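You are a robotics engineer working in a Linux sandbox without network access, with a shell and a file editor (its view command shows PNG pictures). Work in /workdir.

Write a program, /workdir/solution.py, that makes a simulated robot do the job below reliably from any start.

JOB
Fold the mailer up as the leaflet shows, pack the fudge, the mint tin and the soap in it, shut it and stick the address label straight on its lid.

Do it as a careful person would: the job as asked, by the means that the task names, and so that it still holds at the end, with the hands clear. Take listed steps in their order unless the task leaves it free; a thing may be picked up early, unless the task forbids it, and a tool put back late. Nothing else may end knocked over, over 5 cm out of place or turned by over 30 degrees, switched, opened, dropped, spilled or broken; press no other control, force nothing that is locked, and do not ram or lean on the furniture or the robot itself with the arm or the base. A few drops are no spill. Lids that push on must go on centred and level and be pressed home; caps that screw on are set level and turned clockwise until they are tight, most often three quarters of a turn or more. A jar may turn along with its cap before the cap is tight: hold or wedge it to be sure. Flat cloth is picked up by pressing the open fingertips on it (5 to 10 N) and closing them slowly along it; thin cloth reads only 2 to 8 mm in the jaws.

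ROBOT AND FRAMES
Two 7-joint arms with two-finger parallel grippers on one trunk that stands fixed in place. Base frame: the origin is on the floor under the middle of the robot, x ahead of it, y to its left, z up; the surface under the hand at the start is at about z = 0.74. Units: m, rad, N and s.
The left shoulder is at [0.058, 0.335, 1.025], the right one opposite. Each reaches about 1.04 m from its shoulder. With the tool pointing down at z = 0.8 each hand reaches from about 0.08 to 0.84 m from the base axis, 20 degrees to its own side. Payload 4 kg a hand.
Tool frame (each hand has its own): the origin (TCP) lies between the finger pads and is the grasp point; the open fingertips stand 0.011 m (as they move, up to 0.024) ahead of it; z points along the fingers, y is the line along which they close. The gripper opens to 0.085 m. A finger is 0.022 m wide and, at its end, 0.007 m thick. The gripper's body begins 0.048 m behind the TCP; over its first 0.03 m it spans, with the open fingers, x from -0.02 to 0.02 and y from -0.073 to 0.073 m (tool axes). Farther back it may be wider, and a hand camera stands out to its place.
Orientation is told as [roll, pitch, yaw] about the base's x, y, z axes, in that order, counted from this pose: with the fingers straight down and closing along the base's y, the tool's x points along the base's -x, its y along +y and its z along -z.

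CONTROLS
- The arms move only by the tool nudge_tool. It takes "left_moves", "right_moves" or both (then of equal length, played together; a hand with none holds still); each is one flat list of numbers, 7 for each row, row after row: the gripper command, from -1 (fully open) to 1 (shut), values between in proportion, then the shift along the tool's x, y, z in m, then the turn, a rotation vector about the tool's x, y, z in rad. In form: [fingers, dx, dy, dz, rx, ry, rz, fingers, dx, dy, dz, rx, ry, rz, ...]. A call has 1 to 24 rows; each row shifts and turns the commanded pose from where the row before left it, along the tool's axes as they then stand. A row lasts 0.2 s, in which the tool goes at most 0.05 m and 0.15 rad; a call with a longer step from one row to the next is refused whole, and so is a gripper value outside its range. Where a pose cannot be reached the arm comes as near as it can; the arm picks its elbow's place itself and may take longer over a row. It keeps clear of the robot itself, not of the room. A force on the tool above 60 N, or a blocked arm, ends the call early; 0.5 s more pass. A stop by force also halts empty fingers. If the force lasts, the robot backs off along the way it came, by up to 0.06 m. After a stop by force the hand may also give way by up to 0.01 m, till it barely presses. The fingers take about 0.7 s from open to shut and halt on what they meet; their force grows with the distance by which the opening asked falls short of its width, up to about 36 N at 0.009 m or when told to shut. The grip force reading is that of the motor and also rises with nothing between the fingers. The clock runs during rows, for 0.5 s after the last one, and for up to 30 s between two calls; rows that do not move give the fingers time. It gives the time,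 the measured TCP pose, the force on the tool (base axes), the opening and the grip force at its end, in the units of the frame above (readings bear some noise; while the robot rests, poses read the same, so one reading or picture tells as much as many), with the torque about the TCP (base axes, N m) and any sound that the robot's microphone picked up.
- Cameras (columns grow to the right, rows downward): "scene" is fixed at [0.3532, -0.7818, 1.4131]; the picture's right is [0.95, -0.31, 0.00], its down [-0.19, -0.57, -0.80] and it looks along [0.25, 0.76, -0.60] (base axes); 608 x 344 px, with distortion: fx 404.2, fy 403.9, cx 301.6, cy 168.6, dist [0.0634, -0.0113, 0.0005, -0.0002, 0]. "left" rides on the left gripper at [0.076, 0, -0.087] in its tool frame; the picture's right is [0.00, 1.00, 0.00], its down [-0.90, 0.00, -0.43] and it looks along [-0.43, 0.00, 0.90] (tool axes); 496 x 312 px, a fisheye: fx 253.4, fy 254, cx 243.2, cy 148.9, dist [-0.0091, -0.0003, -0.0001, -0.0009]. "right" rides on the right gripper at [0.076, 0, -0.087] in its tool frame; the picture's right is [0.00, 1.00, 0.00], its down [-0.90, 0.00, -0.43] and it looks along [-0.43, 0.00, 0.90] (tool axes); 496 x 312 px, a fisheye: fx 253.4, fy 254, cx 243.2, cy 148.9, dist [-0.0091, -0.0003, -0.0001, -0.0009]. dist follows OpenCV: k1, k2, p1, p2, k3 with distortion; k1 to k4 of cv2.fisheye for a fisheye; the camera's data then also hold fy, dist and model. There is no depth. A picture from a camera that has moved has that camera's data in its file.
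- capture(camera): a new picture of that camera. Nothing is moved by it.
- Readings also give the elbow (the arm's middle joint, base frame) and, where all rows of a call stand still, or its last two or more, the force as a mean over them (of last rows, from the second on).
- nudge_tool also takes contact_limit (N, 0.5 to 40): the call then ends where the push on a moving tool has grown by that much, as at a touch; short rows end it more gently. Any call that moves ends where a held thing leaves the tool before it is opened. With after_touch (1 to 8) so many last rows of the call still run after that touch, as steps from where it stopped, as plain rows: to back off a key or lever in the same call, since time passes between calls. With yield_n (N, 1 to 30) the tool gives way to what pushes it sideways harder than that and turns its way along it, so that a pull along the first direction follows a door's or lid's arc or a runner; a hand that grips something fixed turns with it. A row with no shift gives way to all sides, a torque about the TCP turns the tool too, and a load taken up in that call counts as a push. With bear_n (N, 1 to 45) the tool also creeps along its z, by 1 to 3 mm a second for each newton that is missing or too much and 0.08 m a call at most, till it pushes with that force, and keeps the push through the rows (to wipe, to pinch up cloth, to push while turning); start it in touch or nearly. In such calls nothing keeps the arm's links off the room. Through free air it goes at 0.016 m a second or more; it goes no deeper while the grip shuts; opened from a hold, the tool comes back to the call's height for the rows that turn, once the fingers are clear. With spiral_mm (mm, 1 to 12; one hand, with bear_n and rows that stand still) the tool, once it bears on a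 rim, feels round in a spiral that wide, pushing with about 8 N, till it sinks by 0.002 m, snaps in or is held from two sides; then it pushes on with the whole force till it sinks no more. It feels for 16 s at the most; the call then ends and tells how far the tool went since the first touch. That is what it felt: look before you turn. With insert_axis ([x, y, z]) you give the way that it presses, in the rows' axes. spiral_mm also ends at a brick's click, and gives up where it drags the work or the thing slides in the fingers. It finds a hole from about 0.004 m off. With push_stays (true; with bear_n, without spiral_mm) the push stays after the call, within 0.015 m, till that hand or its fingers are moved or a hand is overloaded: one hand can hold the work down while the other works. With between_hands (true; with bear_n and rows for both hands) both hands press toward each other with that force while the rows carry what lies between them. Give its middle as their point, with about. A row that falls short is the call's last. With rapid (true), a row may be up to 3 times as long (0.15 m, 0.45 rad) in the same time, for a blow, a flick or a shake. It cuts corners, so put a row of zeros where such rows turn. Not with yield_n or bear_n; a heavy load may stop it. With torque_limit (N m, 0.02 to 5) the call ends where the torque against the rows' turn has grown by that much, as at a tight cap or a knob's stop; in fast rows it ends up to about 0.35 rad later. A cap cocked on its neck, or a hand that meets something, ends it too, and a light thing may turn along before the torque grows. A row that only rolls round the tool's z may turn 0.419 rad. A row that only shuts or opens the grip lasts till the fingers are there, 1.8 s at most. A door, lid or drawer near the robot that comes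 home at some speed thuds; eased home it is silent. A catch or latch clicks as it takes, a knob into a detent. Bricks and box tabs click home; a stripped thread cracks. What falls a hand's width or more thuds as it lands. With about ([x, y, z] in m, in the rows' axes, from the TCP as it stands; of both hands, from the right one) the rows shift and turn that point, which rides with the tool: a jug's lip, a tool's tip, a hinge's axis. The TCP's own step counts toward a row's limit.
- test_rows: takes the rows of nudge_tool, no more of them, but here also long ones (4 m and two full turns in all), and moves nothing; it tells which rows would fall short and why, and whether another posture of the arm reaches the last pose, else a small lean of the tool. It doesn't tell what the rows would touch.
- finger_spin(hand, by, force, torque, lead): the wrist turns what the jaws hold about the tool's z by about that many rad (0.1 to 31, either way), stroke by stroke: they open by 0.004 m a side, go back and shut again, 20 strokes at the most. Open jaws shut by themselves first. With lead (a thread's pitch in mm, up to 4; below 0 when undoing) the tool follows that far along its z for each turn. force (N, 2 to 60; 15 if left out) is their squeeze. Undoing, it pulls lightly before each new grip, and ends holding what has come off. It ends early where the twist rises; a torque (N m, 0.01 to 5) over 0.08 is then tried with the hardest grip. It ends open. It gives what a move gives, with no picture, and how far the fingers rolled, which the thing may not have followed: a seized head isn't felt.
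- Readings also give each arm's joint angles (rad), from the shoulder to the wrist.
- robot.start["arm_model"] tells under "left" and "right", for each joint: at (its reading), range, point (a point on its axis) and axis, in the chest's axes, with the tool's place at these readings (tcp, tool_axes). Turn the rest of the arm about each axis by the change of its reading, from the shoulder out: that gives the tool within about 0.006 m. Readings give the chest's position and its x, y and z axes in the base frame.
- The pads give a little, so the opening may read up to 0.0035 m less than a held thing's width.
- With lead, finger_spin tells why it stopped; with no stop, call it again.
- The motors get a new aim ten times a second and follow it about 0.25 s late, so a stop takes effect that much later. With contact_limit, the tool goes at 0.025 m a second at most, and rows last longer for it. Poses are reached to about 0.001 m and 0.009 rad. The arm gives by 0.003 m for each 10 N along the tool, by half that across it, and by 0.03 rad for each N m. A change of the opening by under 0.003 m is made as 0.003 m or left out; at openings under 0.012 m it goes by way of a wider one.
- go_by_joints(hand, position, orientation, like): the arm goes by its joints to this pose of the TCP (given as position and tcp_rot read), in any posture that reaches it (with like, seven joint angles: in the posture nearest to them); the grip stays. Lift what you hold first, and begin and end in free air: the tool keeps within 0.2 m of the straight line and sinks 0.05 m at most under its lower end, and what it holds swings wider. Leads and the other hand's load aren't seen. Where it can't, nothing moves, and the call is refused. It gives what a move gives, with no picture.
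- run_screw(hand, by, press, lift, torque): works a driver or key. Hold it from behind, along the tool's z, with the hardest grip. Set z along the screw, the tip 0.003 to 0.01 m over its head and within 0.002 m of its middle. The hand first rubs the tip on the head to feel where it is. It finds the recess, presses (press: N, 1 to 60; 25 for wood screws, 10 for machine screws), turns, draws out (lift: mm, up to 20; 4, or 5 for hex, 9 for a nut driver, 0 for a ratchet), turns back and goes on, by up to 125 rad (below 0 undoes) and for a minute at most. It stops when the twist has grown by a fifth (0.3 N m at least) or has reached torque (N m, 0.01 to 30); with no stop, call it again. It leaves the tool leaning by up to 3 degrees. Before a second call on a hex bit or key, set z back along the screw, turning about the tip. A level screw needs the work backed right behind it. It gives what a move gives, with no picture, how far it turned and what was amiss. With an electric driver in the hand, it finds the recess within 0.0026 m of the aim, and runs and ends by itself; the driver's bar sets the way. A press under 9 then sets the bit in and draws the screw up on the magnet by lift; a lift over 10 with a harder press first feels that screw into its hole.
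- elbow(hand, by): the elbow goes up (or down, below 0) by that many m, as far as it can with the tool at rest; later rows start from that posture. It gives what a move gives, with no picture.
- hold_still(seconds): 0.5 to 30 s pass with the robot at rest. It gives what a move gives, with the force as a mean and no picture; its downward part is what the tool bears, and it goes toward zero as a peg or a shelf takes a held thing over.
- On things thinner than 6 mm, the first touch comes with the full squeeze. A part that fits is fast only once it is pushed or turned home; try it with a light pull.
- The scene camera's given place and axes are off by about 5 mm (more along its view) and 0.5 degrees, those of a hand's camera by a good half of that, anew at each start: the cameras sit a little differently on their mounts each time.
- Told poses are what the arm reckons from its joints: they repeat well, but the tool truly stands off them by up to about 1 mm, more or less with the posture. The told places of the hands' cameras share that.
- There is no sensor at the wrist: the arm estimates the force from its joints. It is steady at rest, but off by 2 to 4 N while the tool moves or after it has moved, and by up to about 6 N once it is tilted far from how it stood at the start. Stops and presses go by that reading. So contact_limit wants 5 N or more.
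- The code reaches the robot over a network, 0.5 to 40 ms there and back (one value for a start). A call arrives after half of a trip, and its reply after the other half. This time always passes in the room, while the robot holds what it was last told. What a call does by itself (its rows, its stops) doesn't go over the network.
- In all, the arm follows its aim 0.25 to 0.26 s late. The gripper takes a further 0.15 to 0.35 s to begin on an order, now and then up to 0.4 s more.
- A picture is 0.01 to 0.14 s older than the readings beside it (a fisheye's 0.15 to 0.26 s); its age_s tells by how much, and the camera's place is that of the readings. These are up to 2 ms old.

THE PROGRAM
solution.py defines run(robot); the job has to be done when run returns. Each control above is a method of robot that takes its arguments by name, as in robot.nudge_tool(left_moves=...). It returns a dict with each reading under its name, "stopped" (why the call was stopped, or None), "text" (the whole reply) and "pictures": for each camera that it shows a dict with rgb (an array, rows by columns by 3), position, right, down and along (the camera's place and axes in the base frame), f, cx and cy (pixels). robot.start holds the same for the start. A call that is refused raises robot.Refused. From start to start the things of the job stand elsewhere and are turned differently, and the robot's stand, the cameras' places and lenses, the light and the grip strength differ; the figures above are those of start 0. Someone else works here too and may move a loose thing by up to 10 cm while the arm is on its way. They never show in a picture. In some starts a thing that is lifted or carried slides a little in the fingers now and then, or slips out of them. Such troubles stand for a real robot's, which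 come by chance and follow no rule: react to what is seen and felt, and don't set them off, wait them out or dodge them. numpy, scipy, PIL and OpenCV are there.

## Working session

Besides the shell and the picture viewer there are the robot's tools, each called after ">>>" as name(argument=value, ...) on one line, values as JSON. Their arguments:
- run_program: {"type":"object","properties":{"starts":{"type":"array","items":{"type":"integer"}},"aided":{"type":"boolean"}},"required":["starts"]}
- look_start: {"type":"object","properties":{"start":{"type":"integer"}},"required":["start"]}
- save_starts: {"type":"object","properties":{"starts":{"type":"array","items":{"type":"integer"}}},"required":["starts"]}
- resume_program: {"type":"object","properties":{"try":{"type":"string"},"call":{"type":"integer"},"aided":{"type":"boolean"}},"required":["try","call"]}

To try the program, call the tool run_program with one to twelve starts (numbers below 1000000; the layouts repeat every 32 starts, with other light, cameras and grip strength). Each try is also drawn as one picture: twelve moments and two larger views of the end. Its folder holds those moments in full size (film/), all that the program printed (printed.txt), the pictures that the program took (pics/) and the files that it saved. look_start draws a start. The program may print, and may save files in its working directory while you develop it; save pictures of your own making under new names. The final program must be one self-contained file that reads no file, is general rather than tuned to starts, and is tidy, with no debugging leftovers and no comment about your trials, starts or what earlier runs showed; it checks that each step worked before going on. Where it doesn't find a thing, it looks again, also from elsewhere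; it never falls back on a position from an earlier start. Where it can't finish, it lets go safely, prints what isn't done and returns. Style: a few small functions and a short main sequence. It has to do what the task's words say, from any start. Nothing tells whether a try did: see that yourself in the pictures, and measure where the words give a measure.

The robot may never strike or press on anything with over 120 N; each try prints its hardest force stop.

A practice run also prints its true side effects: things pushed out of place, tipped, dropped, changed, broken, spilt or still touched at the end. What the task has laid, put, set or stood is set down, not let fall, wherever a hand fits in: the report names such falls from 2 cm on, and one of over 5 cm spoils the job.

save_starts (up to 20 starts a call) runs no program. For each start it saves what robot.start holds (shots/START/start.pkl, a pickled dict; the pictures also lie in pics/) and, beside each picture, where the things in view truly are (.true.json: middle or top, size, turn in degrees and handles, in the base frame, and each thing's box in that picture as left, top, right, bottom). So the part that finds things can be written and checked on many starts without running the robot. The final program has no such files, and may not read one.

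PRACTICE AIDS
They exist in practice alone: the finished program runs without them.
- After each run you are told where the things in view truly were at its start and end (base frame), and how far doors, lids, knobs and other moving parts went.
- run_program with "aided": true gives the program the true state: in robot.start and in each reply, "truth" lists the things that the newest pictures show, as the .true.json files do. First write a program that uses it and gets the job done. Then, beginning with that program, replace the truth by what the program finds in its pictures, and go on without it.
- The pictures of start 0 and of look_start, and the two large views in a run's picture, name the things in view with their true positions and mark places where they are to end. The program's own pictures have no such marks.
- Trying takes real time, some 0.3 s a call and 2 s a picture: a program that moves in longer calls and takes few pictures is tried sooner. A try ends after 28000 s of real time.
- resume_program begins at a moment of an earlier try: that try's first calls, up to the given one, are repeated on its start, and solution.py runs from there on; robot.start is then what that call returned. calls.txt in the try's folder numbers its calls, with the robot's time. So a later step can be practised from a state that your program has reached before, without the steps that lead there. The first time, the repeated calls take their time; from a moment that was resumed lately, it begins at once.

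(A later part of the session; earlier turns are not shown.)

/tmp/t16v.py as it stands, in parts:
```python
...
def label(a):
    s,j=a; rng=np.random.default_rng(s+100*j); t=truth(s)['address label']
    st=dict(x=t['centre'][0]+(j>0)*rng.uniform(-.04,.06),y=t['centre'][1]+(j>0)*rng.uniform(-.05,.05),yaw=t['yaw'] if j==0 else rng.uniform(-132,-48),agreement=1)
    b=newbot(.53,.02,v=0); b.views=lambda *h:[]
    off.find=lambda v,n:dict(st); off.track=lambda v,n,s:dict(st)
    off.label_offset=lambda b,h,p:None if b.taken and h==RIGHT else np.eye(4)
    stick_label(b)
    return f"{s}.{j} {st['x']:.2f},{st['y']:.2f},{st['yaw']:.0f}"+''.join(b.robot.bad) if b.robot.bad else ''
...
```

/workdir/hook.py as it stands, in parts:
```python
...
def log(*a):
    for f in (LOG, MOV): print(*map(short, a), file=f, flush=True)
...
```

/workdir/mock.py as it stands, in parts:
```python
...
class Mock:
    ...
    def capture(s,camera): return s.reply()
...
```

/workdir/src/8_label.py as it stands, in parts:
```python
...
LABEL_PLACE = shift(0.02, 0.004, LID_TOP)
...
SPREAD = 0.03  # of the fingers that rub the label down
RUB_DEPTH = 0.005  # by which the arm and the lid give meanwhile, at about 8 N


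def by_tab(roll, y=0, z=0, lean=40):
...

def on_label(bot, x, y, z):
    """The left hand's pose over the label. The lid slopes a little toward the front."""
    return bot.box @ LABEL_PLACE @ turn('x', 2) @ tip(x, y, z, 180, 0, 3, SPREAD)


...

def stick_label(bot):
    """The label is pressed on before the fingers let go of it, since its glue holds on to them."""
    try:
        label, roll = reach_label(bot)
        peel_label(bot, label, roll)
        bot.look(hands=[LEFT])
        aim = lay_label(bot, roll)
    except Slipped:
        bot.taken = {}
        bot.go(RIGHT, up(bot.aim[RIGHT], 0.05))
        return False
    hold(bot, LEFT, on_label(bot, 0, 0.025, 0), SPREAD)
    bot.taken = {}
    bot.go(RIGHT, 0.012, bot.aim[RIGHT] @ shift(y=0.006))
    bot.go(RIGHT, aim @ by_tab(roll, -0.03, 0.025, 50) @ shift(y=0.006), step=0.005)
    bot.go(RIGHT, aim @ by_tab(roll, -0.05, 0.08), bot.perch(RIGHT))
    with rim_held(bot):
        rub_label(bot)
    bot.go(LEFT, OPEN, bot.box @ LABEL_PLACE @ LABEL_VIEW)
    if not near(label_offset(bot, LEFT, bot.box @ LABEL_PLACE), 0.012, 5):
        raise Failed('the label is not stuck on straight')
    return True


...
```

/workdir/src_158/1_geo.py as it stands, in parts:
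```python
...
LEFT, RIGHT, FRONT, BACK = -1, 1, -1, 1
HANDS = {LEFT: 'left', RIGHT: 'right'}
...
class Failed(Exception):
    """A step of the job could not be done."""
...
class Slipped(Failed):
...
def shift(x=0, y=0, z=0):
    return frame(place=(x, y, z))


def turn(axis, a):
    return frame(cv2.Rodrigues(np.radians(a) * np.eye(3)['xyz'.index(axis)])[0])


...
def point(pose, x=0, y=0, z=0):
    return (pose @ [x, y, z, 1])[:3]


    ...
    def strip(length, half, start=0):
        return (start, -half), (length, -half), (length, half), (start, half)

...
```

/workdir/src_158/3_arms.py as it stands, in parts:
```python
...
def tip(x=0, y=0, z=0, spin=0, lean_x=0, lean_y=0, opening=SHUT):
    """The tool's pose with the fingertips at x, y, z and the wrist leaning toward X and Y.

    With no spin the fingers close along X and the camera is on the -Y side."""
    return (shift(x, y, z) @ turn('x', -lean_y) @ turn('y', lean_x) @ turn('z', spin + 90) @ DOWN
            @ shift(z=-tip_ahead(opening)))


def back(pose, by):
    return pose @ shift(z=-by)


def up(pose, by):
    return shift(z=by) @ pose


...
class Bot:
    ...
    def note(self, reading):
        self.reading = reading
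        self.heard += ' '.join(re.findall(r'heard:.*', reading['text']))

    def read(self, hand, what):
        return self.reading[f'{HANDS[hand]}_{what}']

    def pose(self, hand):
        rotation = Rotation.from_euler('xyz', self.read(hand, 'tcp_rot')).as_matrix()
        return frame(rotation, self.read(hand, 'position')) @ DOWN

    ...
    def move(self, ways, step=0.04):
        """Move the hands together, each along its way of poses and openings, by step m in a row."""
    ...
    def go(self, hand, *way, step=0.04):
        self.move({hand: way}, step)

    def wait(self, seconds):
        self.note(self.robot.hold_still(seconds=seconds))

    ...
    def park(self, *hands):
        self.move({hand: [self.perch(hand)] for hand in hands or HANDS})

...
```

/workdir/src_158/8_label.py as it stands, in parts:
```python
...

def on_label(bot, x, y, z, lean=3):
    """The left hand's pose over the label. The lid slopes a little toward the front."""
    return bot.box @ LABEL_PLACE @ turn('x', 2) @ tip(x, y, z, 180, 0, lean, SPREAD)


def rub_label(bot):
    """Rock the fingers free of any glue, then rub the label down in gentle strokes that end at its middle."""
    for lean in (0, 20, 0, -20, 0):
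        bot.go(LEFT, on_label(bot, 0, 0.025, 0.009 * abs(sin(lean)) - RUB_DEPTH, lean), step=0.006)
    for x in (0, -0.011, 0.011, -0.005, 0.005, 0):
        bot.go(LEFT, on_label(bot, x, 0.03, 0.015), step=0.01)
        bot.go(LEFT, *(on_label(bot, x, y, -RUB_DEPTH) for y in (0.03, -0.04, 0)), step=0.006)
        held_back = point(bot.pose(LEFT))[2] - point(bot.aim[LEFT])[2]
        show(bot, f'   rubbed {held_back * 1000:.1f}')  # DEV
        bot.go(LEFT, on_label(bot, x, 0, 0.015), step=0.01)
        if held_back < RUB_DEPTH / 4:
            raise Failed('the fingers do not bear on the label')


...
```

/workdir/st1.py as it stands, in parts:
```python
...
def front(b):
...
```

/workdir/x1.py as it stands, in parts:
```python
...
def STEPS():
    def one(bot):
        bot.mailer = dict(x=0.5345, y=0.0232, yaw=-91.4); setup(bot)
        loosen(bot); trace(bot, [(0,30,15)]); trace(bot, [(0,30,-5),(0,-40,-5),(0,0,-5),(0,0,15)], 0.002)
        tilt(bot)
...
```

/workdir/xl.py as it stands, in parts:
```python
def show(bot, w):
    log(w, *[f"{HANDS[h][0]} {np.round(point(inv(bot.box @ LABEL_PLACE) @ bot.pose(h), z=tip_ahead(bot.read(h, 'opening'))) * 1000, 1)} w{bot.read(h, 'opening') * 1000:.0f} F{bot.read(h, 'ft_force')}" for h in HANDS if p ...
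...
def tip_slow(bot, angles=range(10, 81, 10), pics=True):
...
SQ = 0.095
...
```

```bash
cd /workdir; cat >> xl.py <<'EOF'
def flop(bot, angles=(60, 100, 120, 140)):
    box = bot.box
    def at(h, a, x, lift): return box @ shift(0, 0.3 * lift, 0.036 + lift) @ turn('x', a) @ shift(h * x, 0, 0.002) @ turn('x', -50) @ tip(0, 0, 0, 90 if h == LEFT else -90, h * 62, opening=0.05)
    bot.go(LEFT, up(bot.aim[LEFT], 0.03), step=0.01); bot.go(RIGHT, back(bot.aim[RIGHT], 0.1)); bot.park()
    bot.move({h: [0.05, up(at(h, 0, 0.13, 0), 0.08), at(h, 0, 0.115, 0)] for h in HANDS})
    bot.move({h: [at(h, 0, SQ, 0)] for h in HANDS}, step=0.005)
    bot.move({h: [at(h, 0, SQ, 0.1)] for h in HANDS}, step=0.01); last = 0
    for a in angles:
        bot.move({h: [at(h, b, SQ, 0.1 + min(b, 100) * 0.0022) for b in range(last + 5, a + 1, 5)] for h in HANDS}); last = a
        bot.wait(1); bot.note(bot.robot.capture(camera='scene'))
        log(a, [bot.read(h, 'ft_force') for h in HANDS], [(t['name'], t['centre'], t.get('tilt'), t.get('size')) for t in bot.reading.get('truth', []) if t['name'] in ('address label', 'mailer', 'mailer lid')])
EOF
sed -e 's/x=0.5345, y=0.0232, yaw=-91.4/x=0.533, y=0.0225, yaw=-91/' e431 > e449 && chmod +x e449 && ./e449 "rub_label(bot); flop(bot); raise KeyError"
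```

```text
1433 lines
```

>>> resume_program(try="136_start449", call=536, aided=true)

```text
start 449: the program ran to its end; ended at 1008 s after 20 calls; force stops 0; side effects: post box right side is still touched; post box left side is still touched; post mints does not stay where it was left; picture: runs/161_start449/film.png
truly, at the start (base frame, m): mailer middle [0.562, 0.082, 0.741], turned -173.0 degrees; fudge middle [0.675, 0.444, 0.748], turned -35.0 degrees; mailer inside top [0.563, 0.078, 0.743], turned -173.0 degrees; mint tin middle [0.505, 0.554, 0.748], turned -167.0 degrees; soap middle [0.436, 0.397, 0.748], turned -156.0 degrees; address label middle [0.431, -0.327, 0.816], turned -65.0 degrees; mailer right inner wall middle [0.356, 0.058, 0.741], turned to -0.0 degrees (shut 90.0, open 0.0); mailer right wall top middle [0.393, 0.062, 0.741], turned to -0.0 degrees (shut 90.0, open 0.0); mailer right outer wall middle [0.43, 0.066, 0.741], turned to -0.0 degrees (shut 90.0, open 0.0); mailer right back ear middle [0.453, -0.024, 0.741], turned to 0.0 degrees (shut 90.0, open 0.0); mailer right front ear middle [0.431, 0.159, 0.741], turned to -0.0 degrees (shut 90.0, open 0.0); mailer right lid wing middle [0.472, -0.116, 0.741], turned to 0.0 degrees (shut 90.0, open 0.0); mailer back wall middle [0.573, -0.011, 0.741], turned to -0.0 degrees (shut 90.0, open 0.0); mailer front wall middle [0.552, 0.174, 0.741], turned to 0.0 degrees (shut 90.0, open 0.0); mailer lid middle [0.584, -0.103, 0.741], turned to -0.0 degrees (shut 90.0, open 0.0); mailer left front ear middle [0.672, 0.187, 0.741], turned to -0.0 degrees (shut 90.0, open 0.0)
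truly, at the end (base frame, m): address label middle [0.574, 0.003, 1.016], turned -91.0 degrees; mailer left outer wall middle [0.609, 0.12, 1.006], turned to 90.4 degrees (shut 90.0, open 0.0); mailer right outer wall middle [0.606, -0.077, 1.006], turned to 90.4 degrees (shut 90.0, open 0.0); mailer left inner wall middle [0.609, 0.112, 1.006], turned to 89.9 degrees (shut 90.0, open 0.0); mailer right inner wall middle [0.606, -0.069, 1.006], turned to 89.1 degrees (shut 90.0, open 0.0); mailer left lid wing middle [0.604, 0.109, 1.011], turned to 89.2 degrees (shut 90.0, open 0.0); mailer right lid wing middle [0.602, -0.064, 1.011], turned to 92.8 degrees (shut 90.0, open 0.0); mailer right wall top middle [0.577, -0.072, 1.024], turned to 90.3 degrees (shut 90.0, open 0.0); mailer left wall top middle [0.579, 0.116, 1.024], turned to 89.5 degrees (shut 90.0, open 0.0); mailer lid middle [0.58, 0.022, 1.023], turned to 91.4 degrees (shut 90.0, open 0.0); mailer back wall middle [0.637, 0.021, 1.057], turned to 90.8 degrees (shut 90.0, open 0.0); mailer front wall middle [0.578, 0.022, 0.955], turned to 89.3 degrees (shut 90.0, open 0.0); label feeder middle [0.461, -0.313, 0.777], turned -65.0 degrees; mailer leaflet middle [0.994, 0.15, 0.873], turned -92.0 degrees
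truly, parts that move: mailer right inner wall turns from 90 (shut) to 0 (open) degrees: -0 at the start, -0 to 89.1 on the way, 89.1 at the end; mailer right wall top turns from 90 (shut) to 0 (open) degrees: -0 at the start, -0 to 90.4 on the way, 90.3 at the end; mailer right outer wall turns from 90 (shut) to 0 (open) degrees: -0 at the start, -0 to 90.4 on the way, 90.4 at the end; mailer right back ear turns from 90 (shut) to 0 (open) degrees: 0 at the start, 0 to 0 on the way, 0 at the end; mailer right front ear turns from 90 (shut) to 0 (open) degrees: -0 at the start, -0 to -0 on the way, -0 at the end; mailer right lid wing turns from 90 (shut) to 0 (open) degrees: 0 at the start, 0 to 92.8 on the way, 92.8 at the end; mailer back wall turns from 90 (shut) to 0 (open) degrees: -0 at the start, -0 to 90.8 on the way, 90.8 at the end; mailer front wall turns from 90 (shut) to 0 (open) degrees: 0 at the start, 0 to 89.4 on the way, 89.3 at the end
```

```bash
cd /workdir && ./l3 260 | grep -v -E "^(start|20 |35 |let go)"; ls runs/161*/pics | tail
```

```text
   rubbed 4.0 l [ 1.9 -2.7 -1. ] w30 F[-6.7, 0.7, 6.1] [([0.533, 0.003, 0.81], -91.0, 2)] [([0.533, 0.022, 0.808], 91.5)]
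   rubbed 3.9 l [-8.6 -3.3 -1.1] w30 F[-6.4, 0.0, 5.9] [([0.533, 0.003, 0.81], -91.0, 2)] [([0.533, 0.022, 0.808], 91.5)]
   rubbed 3.8 l [13.1 -3.5 -1.2] w30 F[-6.6, -0.1, 6.1] [([0.532, 0.003, 0.81], -91.0, 2)] [([0.533, 0.022, 0.808], 91.5)]
EXC run:1431 run:1258 one:1360 flop:1355 read:398 KeyError('left_ft_force')
real 90.48
612_scene.json
612_scene.png
```

```bash
cd /workdir && sed -i "s/log(a, \[bot.read(h, 'ft_force') for h in HANDS\], /log(a, /" xl.py && ./e449 "rub_label(bot); flop(bot); raise KeyError"
```

```text
1433 lines
```

>>> resume_program(try="136_start449", call=536, aided=true)

```text
start 449: the program ran to its end; ended at 1017 s after 29 calls; force stops 0; side effects: post box right side is still touched; post box left side is still touched; picture: runs/162_start449/film.png
truly, at the start (base frame, m): mailer middle [0.562, 0.082, 0.741], turned -173.0 degrees; fudge middle [0.675, 0.444, 0.748], turned -35.0 degrees; mailer inside top [0.563, 0.078, 0.743], turned -173.0 degrees; mint tin middle [0.505, 0.554, 0.748], turned -167.0 degrees; soap middle [0.436, 0.397, 0.748], turned -156.0 degrees; address label middle [0.431, -0.327, 0.816], turned -65.0 degrees; mailer right inner wall middle [0.356, 0.058, 0.741], turned to -0.0 degrees (shut 90.0, open 0.0); mailer right wall top middle [0.393, 0.062, 0.741], turned to -0.0 degrees (shut 90.0, open 0.0); mailer right outer wall middle [0.43, 0.066, 0.741], turned to -0.0 degrees (shut 90.0, open 0.0); mailer right back ear middle [0.453, -0.024, 0.741], turned to 0.0 degrees (shut 90.0, open 0.0); mailer right front ear middle [0.431, 0.159, 0.741], turned to -0.0 degrees (shut 90.0, open 0.0); mailer right lid wing middle [0.472, -0.116, 0.741], turned to 0.0 degrees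 (shut 90.0, open 0.0); mailer back wall middle [0.573, -0.011, 0.741], turned to -0.0 degrees (shut 90.0, open 0.0); mailer front wall middle [0.552, 0.174, 0.741], turned to 0.0 degrees (shut 90.0, open 0.0); mailer lid middle [0.584, -0.103, 0.741], turned to -0.0 degrees (shut 90.0, open 0.0); mailer left front ear middle [0.672, 0.187, 0.741], turned to -0.0 degrees (shut 90.0, open 0.0)
truly, at the end (base frame, m): address label middle [0.603, 0.003, 1.061], turned -90.0 degrees; mailer left outer wall middle [0.635, 0.119, 1.096], turned to 90.4 degrees (shut 90.0, open 0.0); mailer right outer wall middle [0.633, -0.077, 1.095], turned to 90.4 degrees (shut 90.0, open 0.0); mailer left inner wall middle [0.634, 0.112, 1.095], turned to 90.0 degrees (shut 90.0, open 0.0); mailer right inner wall middle [0.633, -0.07, 1.095], turned to 89.1 degrees (shut 90.0, open 0.0); mailer left lid wing middle [0.625, 0.109, 1.079], turned to 89.2 degrees (shut 90.0, open 0.0); mailer right wall top middle [0.611, -0.073, 1.069], turned to 90.3 degrees (shut 90.0, open 0.0); mailer left wall top middle [0.612, 0.116, 1.07], turned to 89.4 degrees (shut 90.0, open 0.0); mailer right lid wing middle [0.624, -0.064, 1.079], turned to 92.8 degrees (shut 90.0, open 0.0); mailer lid middle [0.604, 0.021, 1.063], turned to 79.3 degrees (shut 90.0, open 0.0); mailer back wall middle [0.59, 0.021, 1.133], turned to 90.8 degrees (shut 90.0, open 0.0); mailer front wall middle [0.679, 0.021, 1.057], turned to 89.3 degrees (shut 90.0, open 0.0); label feeder middle [0.461, -0.313, 0.777], turned -65.0 degrees
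truly, parts that move: mailer right inner wall turns from 90 (shut) to 0 (open) degrees: -0 at the start, -0 to 89.1 on the way, 89.1 at the end; mailer right wall top turns from 90 (shut) to 0 (open) degrees: -0 at the start, -0 to 90.4 on the way, 90.3 at the end; mailer right outer wall turns from 90 (shut) to 0 (open) degrees: -0 at the start, -0 to 90.4 on the way, 90.4 at the end; mailer right back ear turns from 90 (shut) to 0 (open) degrees: 0 at the start, 0 to 0 on the way, 0 at the end; mailer right front ear turns from 90 (shut) to 0 (open) degrees: -0 at the start, -0 to -0 on the way, -0 at the end; mailer right lid wing turns from 90 (shut) to 0 (open) degrees: 0 at the start, 0 to 92.8 on the way, 92.8 at the end; mailer back wall turns from 90 (shut) to 0 (open) degrees: -0 at the start, -0 to 90.8 on the way, 90.8 at the end; mailer front wall turns from 90 (shut) to 0 (open) degrees: 0 at the start, 0 to 89.4 on the way, 89.3 at the end
```

```bash
cd /workdir && ./l3 260 | grep -v -E "^(start|20 |35 |let go)"; cat > fl.py <<'EOF'
import sys,glob,cv2,numpy as np
ims=[cv2.resize(cv2.imread(f)[0:170,190:420],None,fx=3,fy=3,interpolation=cv2.INTER_CUBIC) for f in sorted(glob.glob(f'runs/{sys.argv[1]}*/pics/*scene.png'))[-4:]]
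while len(ims)<4: ims.append(ims[-1]*0)
cv2.imwrite('v/fl.png',np.vstack([np.hstack(ims[:2]),np.hstack(ims[2:])]))
EOF
python3 fl.py 162
```

```text
   rubbed 4.0 l [ 2.1 -3.2 -1. ] w30 F[-6.1, 0.0, 5.7] [([0.533, 0.003, 0.81], -91.0, 2)] [([0.533, 0.022, 0.808], 91.5)]
   rubbed 3.8 l [-8.7 -3.4 -1.2] w30 F[-6.2, -0.2, 5.4] [([0.533, 0.003, 0.81], -91.0, 2)] [([0.533, 0.022, 0.808], 91.5)]
   rubbed 3.8 l [13.5 -3.7 -1.2] w30 F[-6.3, 0.1, 5.6] [([0.533, 0.003, 0.81], -91.0, 2)] [([0.533, 0.022, 0.808], 91.5)]
60 [('address label', [0.578, 0.002, 1.024], 62, [0.076, 0.1, 0.0]), ('mailer lid', [0.58, 0.021, 1.024])]
100 [('address label', [0.6, 0.002, 1.089], 102, [0.076, 0.1, 0.0]), ('mailer lid', [0.602, 0.021, 1.09])]
120 [('address label', [0.593, 0.002, 1.073], 110, [0.076, 0.1, 0.0]), ('mailer lid', [0.594, 0.021, 1.074])]
140 [('address label', [0.603, 0.003, 1.061], 130, [0.076, 0.1, 0.0]), ('mailer lid', [0.604, 0.021, 1.063])]
EXC run:1431 run:1258 one:1360 KeyError()
real 113.6
```

View /workdir/v/fl.png

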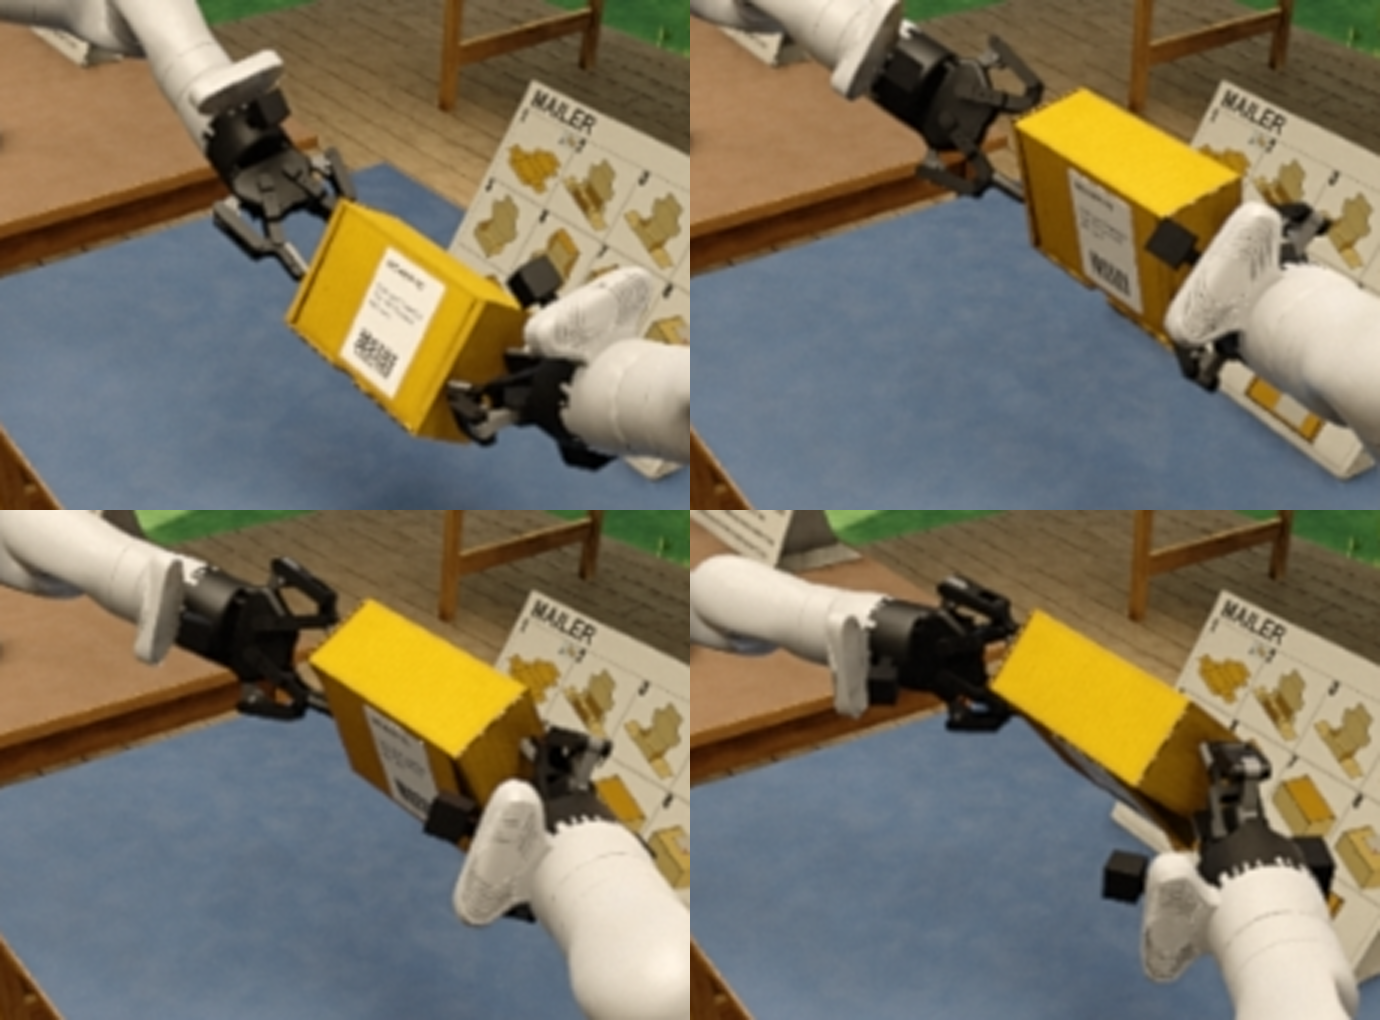

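```bash
cd /workdir && python3 - <<'EOF'
p='src/8_label.py'; s=open(p).read()
a=s.index('def on_label'); b=s.index('def stick_label')
s=s[:a]+'''def on_label(bot, x, y, z, lean=3):
    """The left hand's pose over the label. The lid slopes a little toward the front."""
    return bot.box @ LABEL_PLACE @ turn('x', 2) @ tip(x, y, z, 180, 0, lean, SPREAD)


def rub_label(bot):
    """Rub the label down in gentle strokes from back to front. The fingers come off it at its middle."""
    for x, lean in STROKES:
        bot.go(LEFT, on_label(bot, x, 0.03, 0.015, lean), step=0.01)
        bot.go(LEFT, *(on_label(bot, x, y, -RUB_DEPTH, lean) for y in (0.03, -0.04, 0)), step=0.006)
        held_back = point(bot.pose(LEFT))[2] - point(bot.aim[LEFT])[2]
        show(bot, f'   rubbed {held_back * 1000:.1f}')  # DEV
        bot.go(LEFT, on_label(bot, x, 0, 0.015, lean), step=0.01)
        if held_back < RUB_DEPTH / 4:
            raise Failed('the fingers do not bear on the label')


'''+s[b:]
s=s.replace('''at about 8 N
''','''at about 8 N
STROKES = [(0, 3), (-0.01, 3), (0, 3), (0.01, 3), (0.005, -3), (-0.005, -3)]  # x, and lean onto the pads' back edges
''')
open(p,'w').write(s)
EOF
cat > xw.py <<'EOF'
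SQ = 0.093
def STEPS():
    def tip_test(bot): tip_slow(bot,[20,35,50],False)
    return [lay_out, fold_tray, pack_goods, shut_mailer, label_mailer, tip_test]
EOF
cat > rb <<'EOF'
#!/usr/bin/env python3
import sys,re,glob
for d in sorted(glob.glob(f'/workdir/runs/{sys.argv[1]}_*')):
    o=[];last=None
    for l in open(d+'/log.txt'):
        if 'rubbed' in l:
            m=re.search(r'F\[(.*?)\].*?\[\(\[(.*?)\], (.*?), (\d+)',l)
            v=[round(float(x)*1000) for x in m.group(2).split(',')[:2]]+[round(float(m.group(3)))] if m else None
            o.append('=' if v and last and max(abs(a-b) for a,b in zip(v,last))<2 else str(v)); last=v
        elif 'label off' in l:
            m=re.search(r'\[\[(.*?)\], (.*?), (\d+)\]$',l.strip())
            if m:
                v=[round(float(x)*1000) for x in m.group(1).split(',')[:2]]+[round(float(m.group(2)))]
                if '=' not in o and len(o)<2: o=['laid'+str(v)]; last=v
                else: o.append('end'+str(v))
        elif l.startswith('50 '): m=re.search(r'address label., \[(.*?)\]',l); o.append('T50 '+(m.group(1) if m else '?'))
        elif l.startswith(('FAILED','EXC')): o.append(l.strip()[:100])
    print(d[-3:],*o)
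EOF
chmod +x rb; ./mk2 xl.py xw.py
```

```text
1430 lines
```

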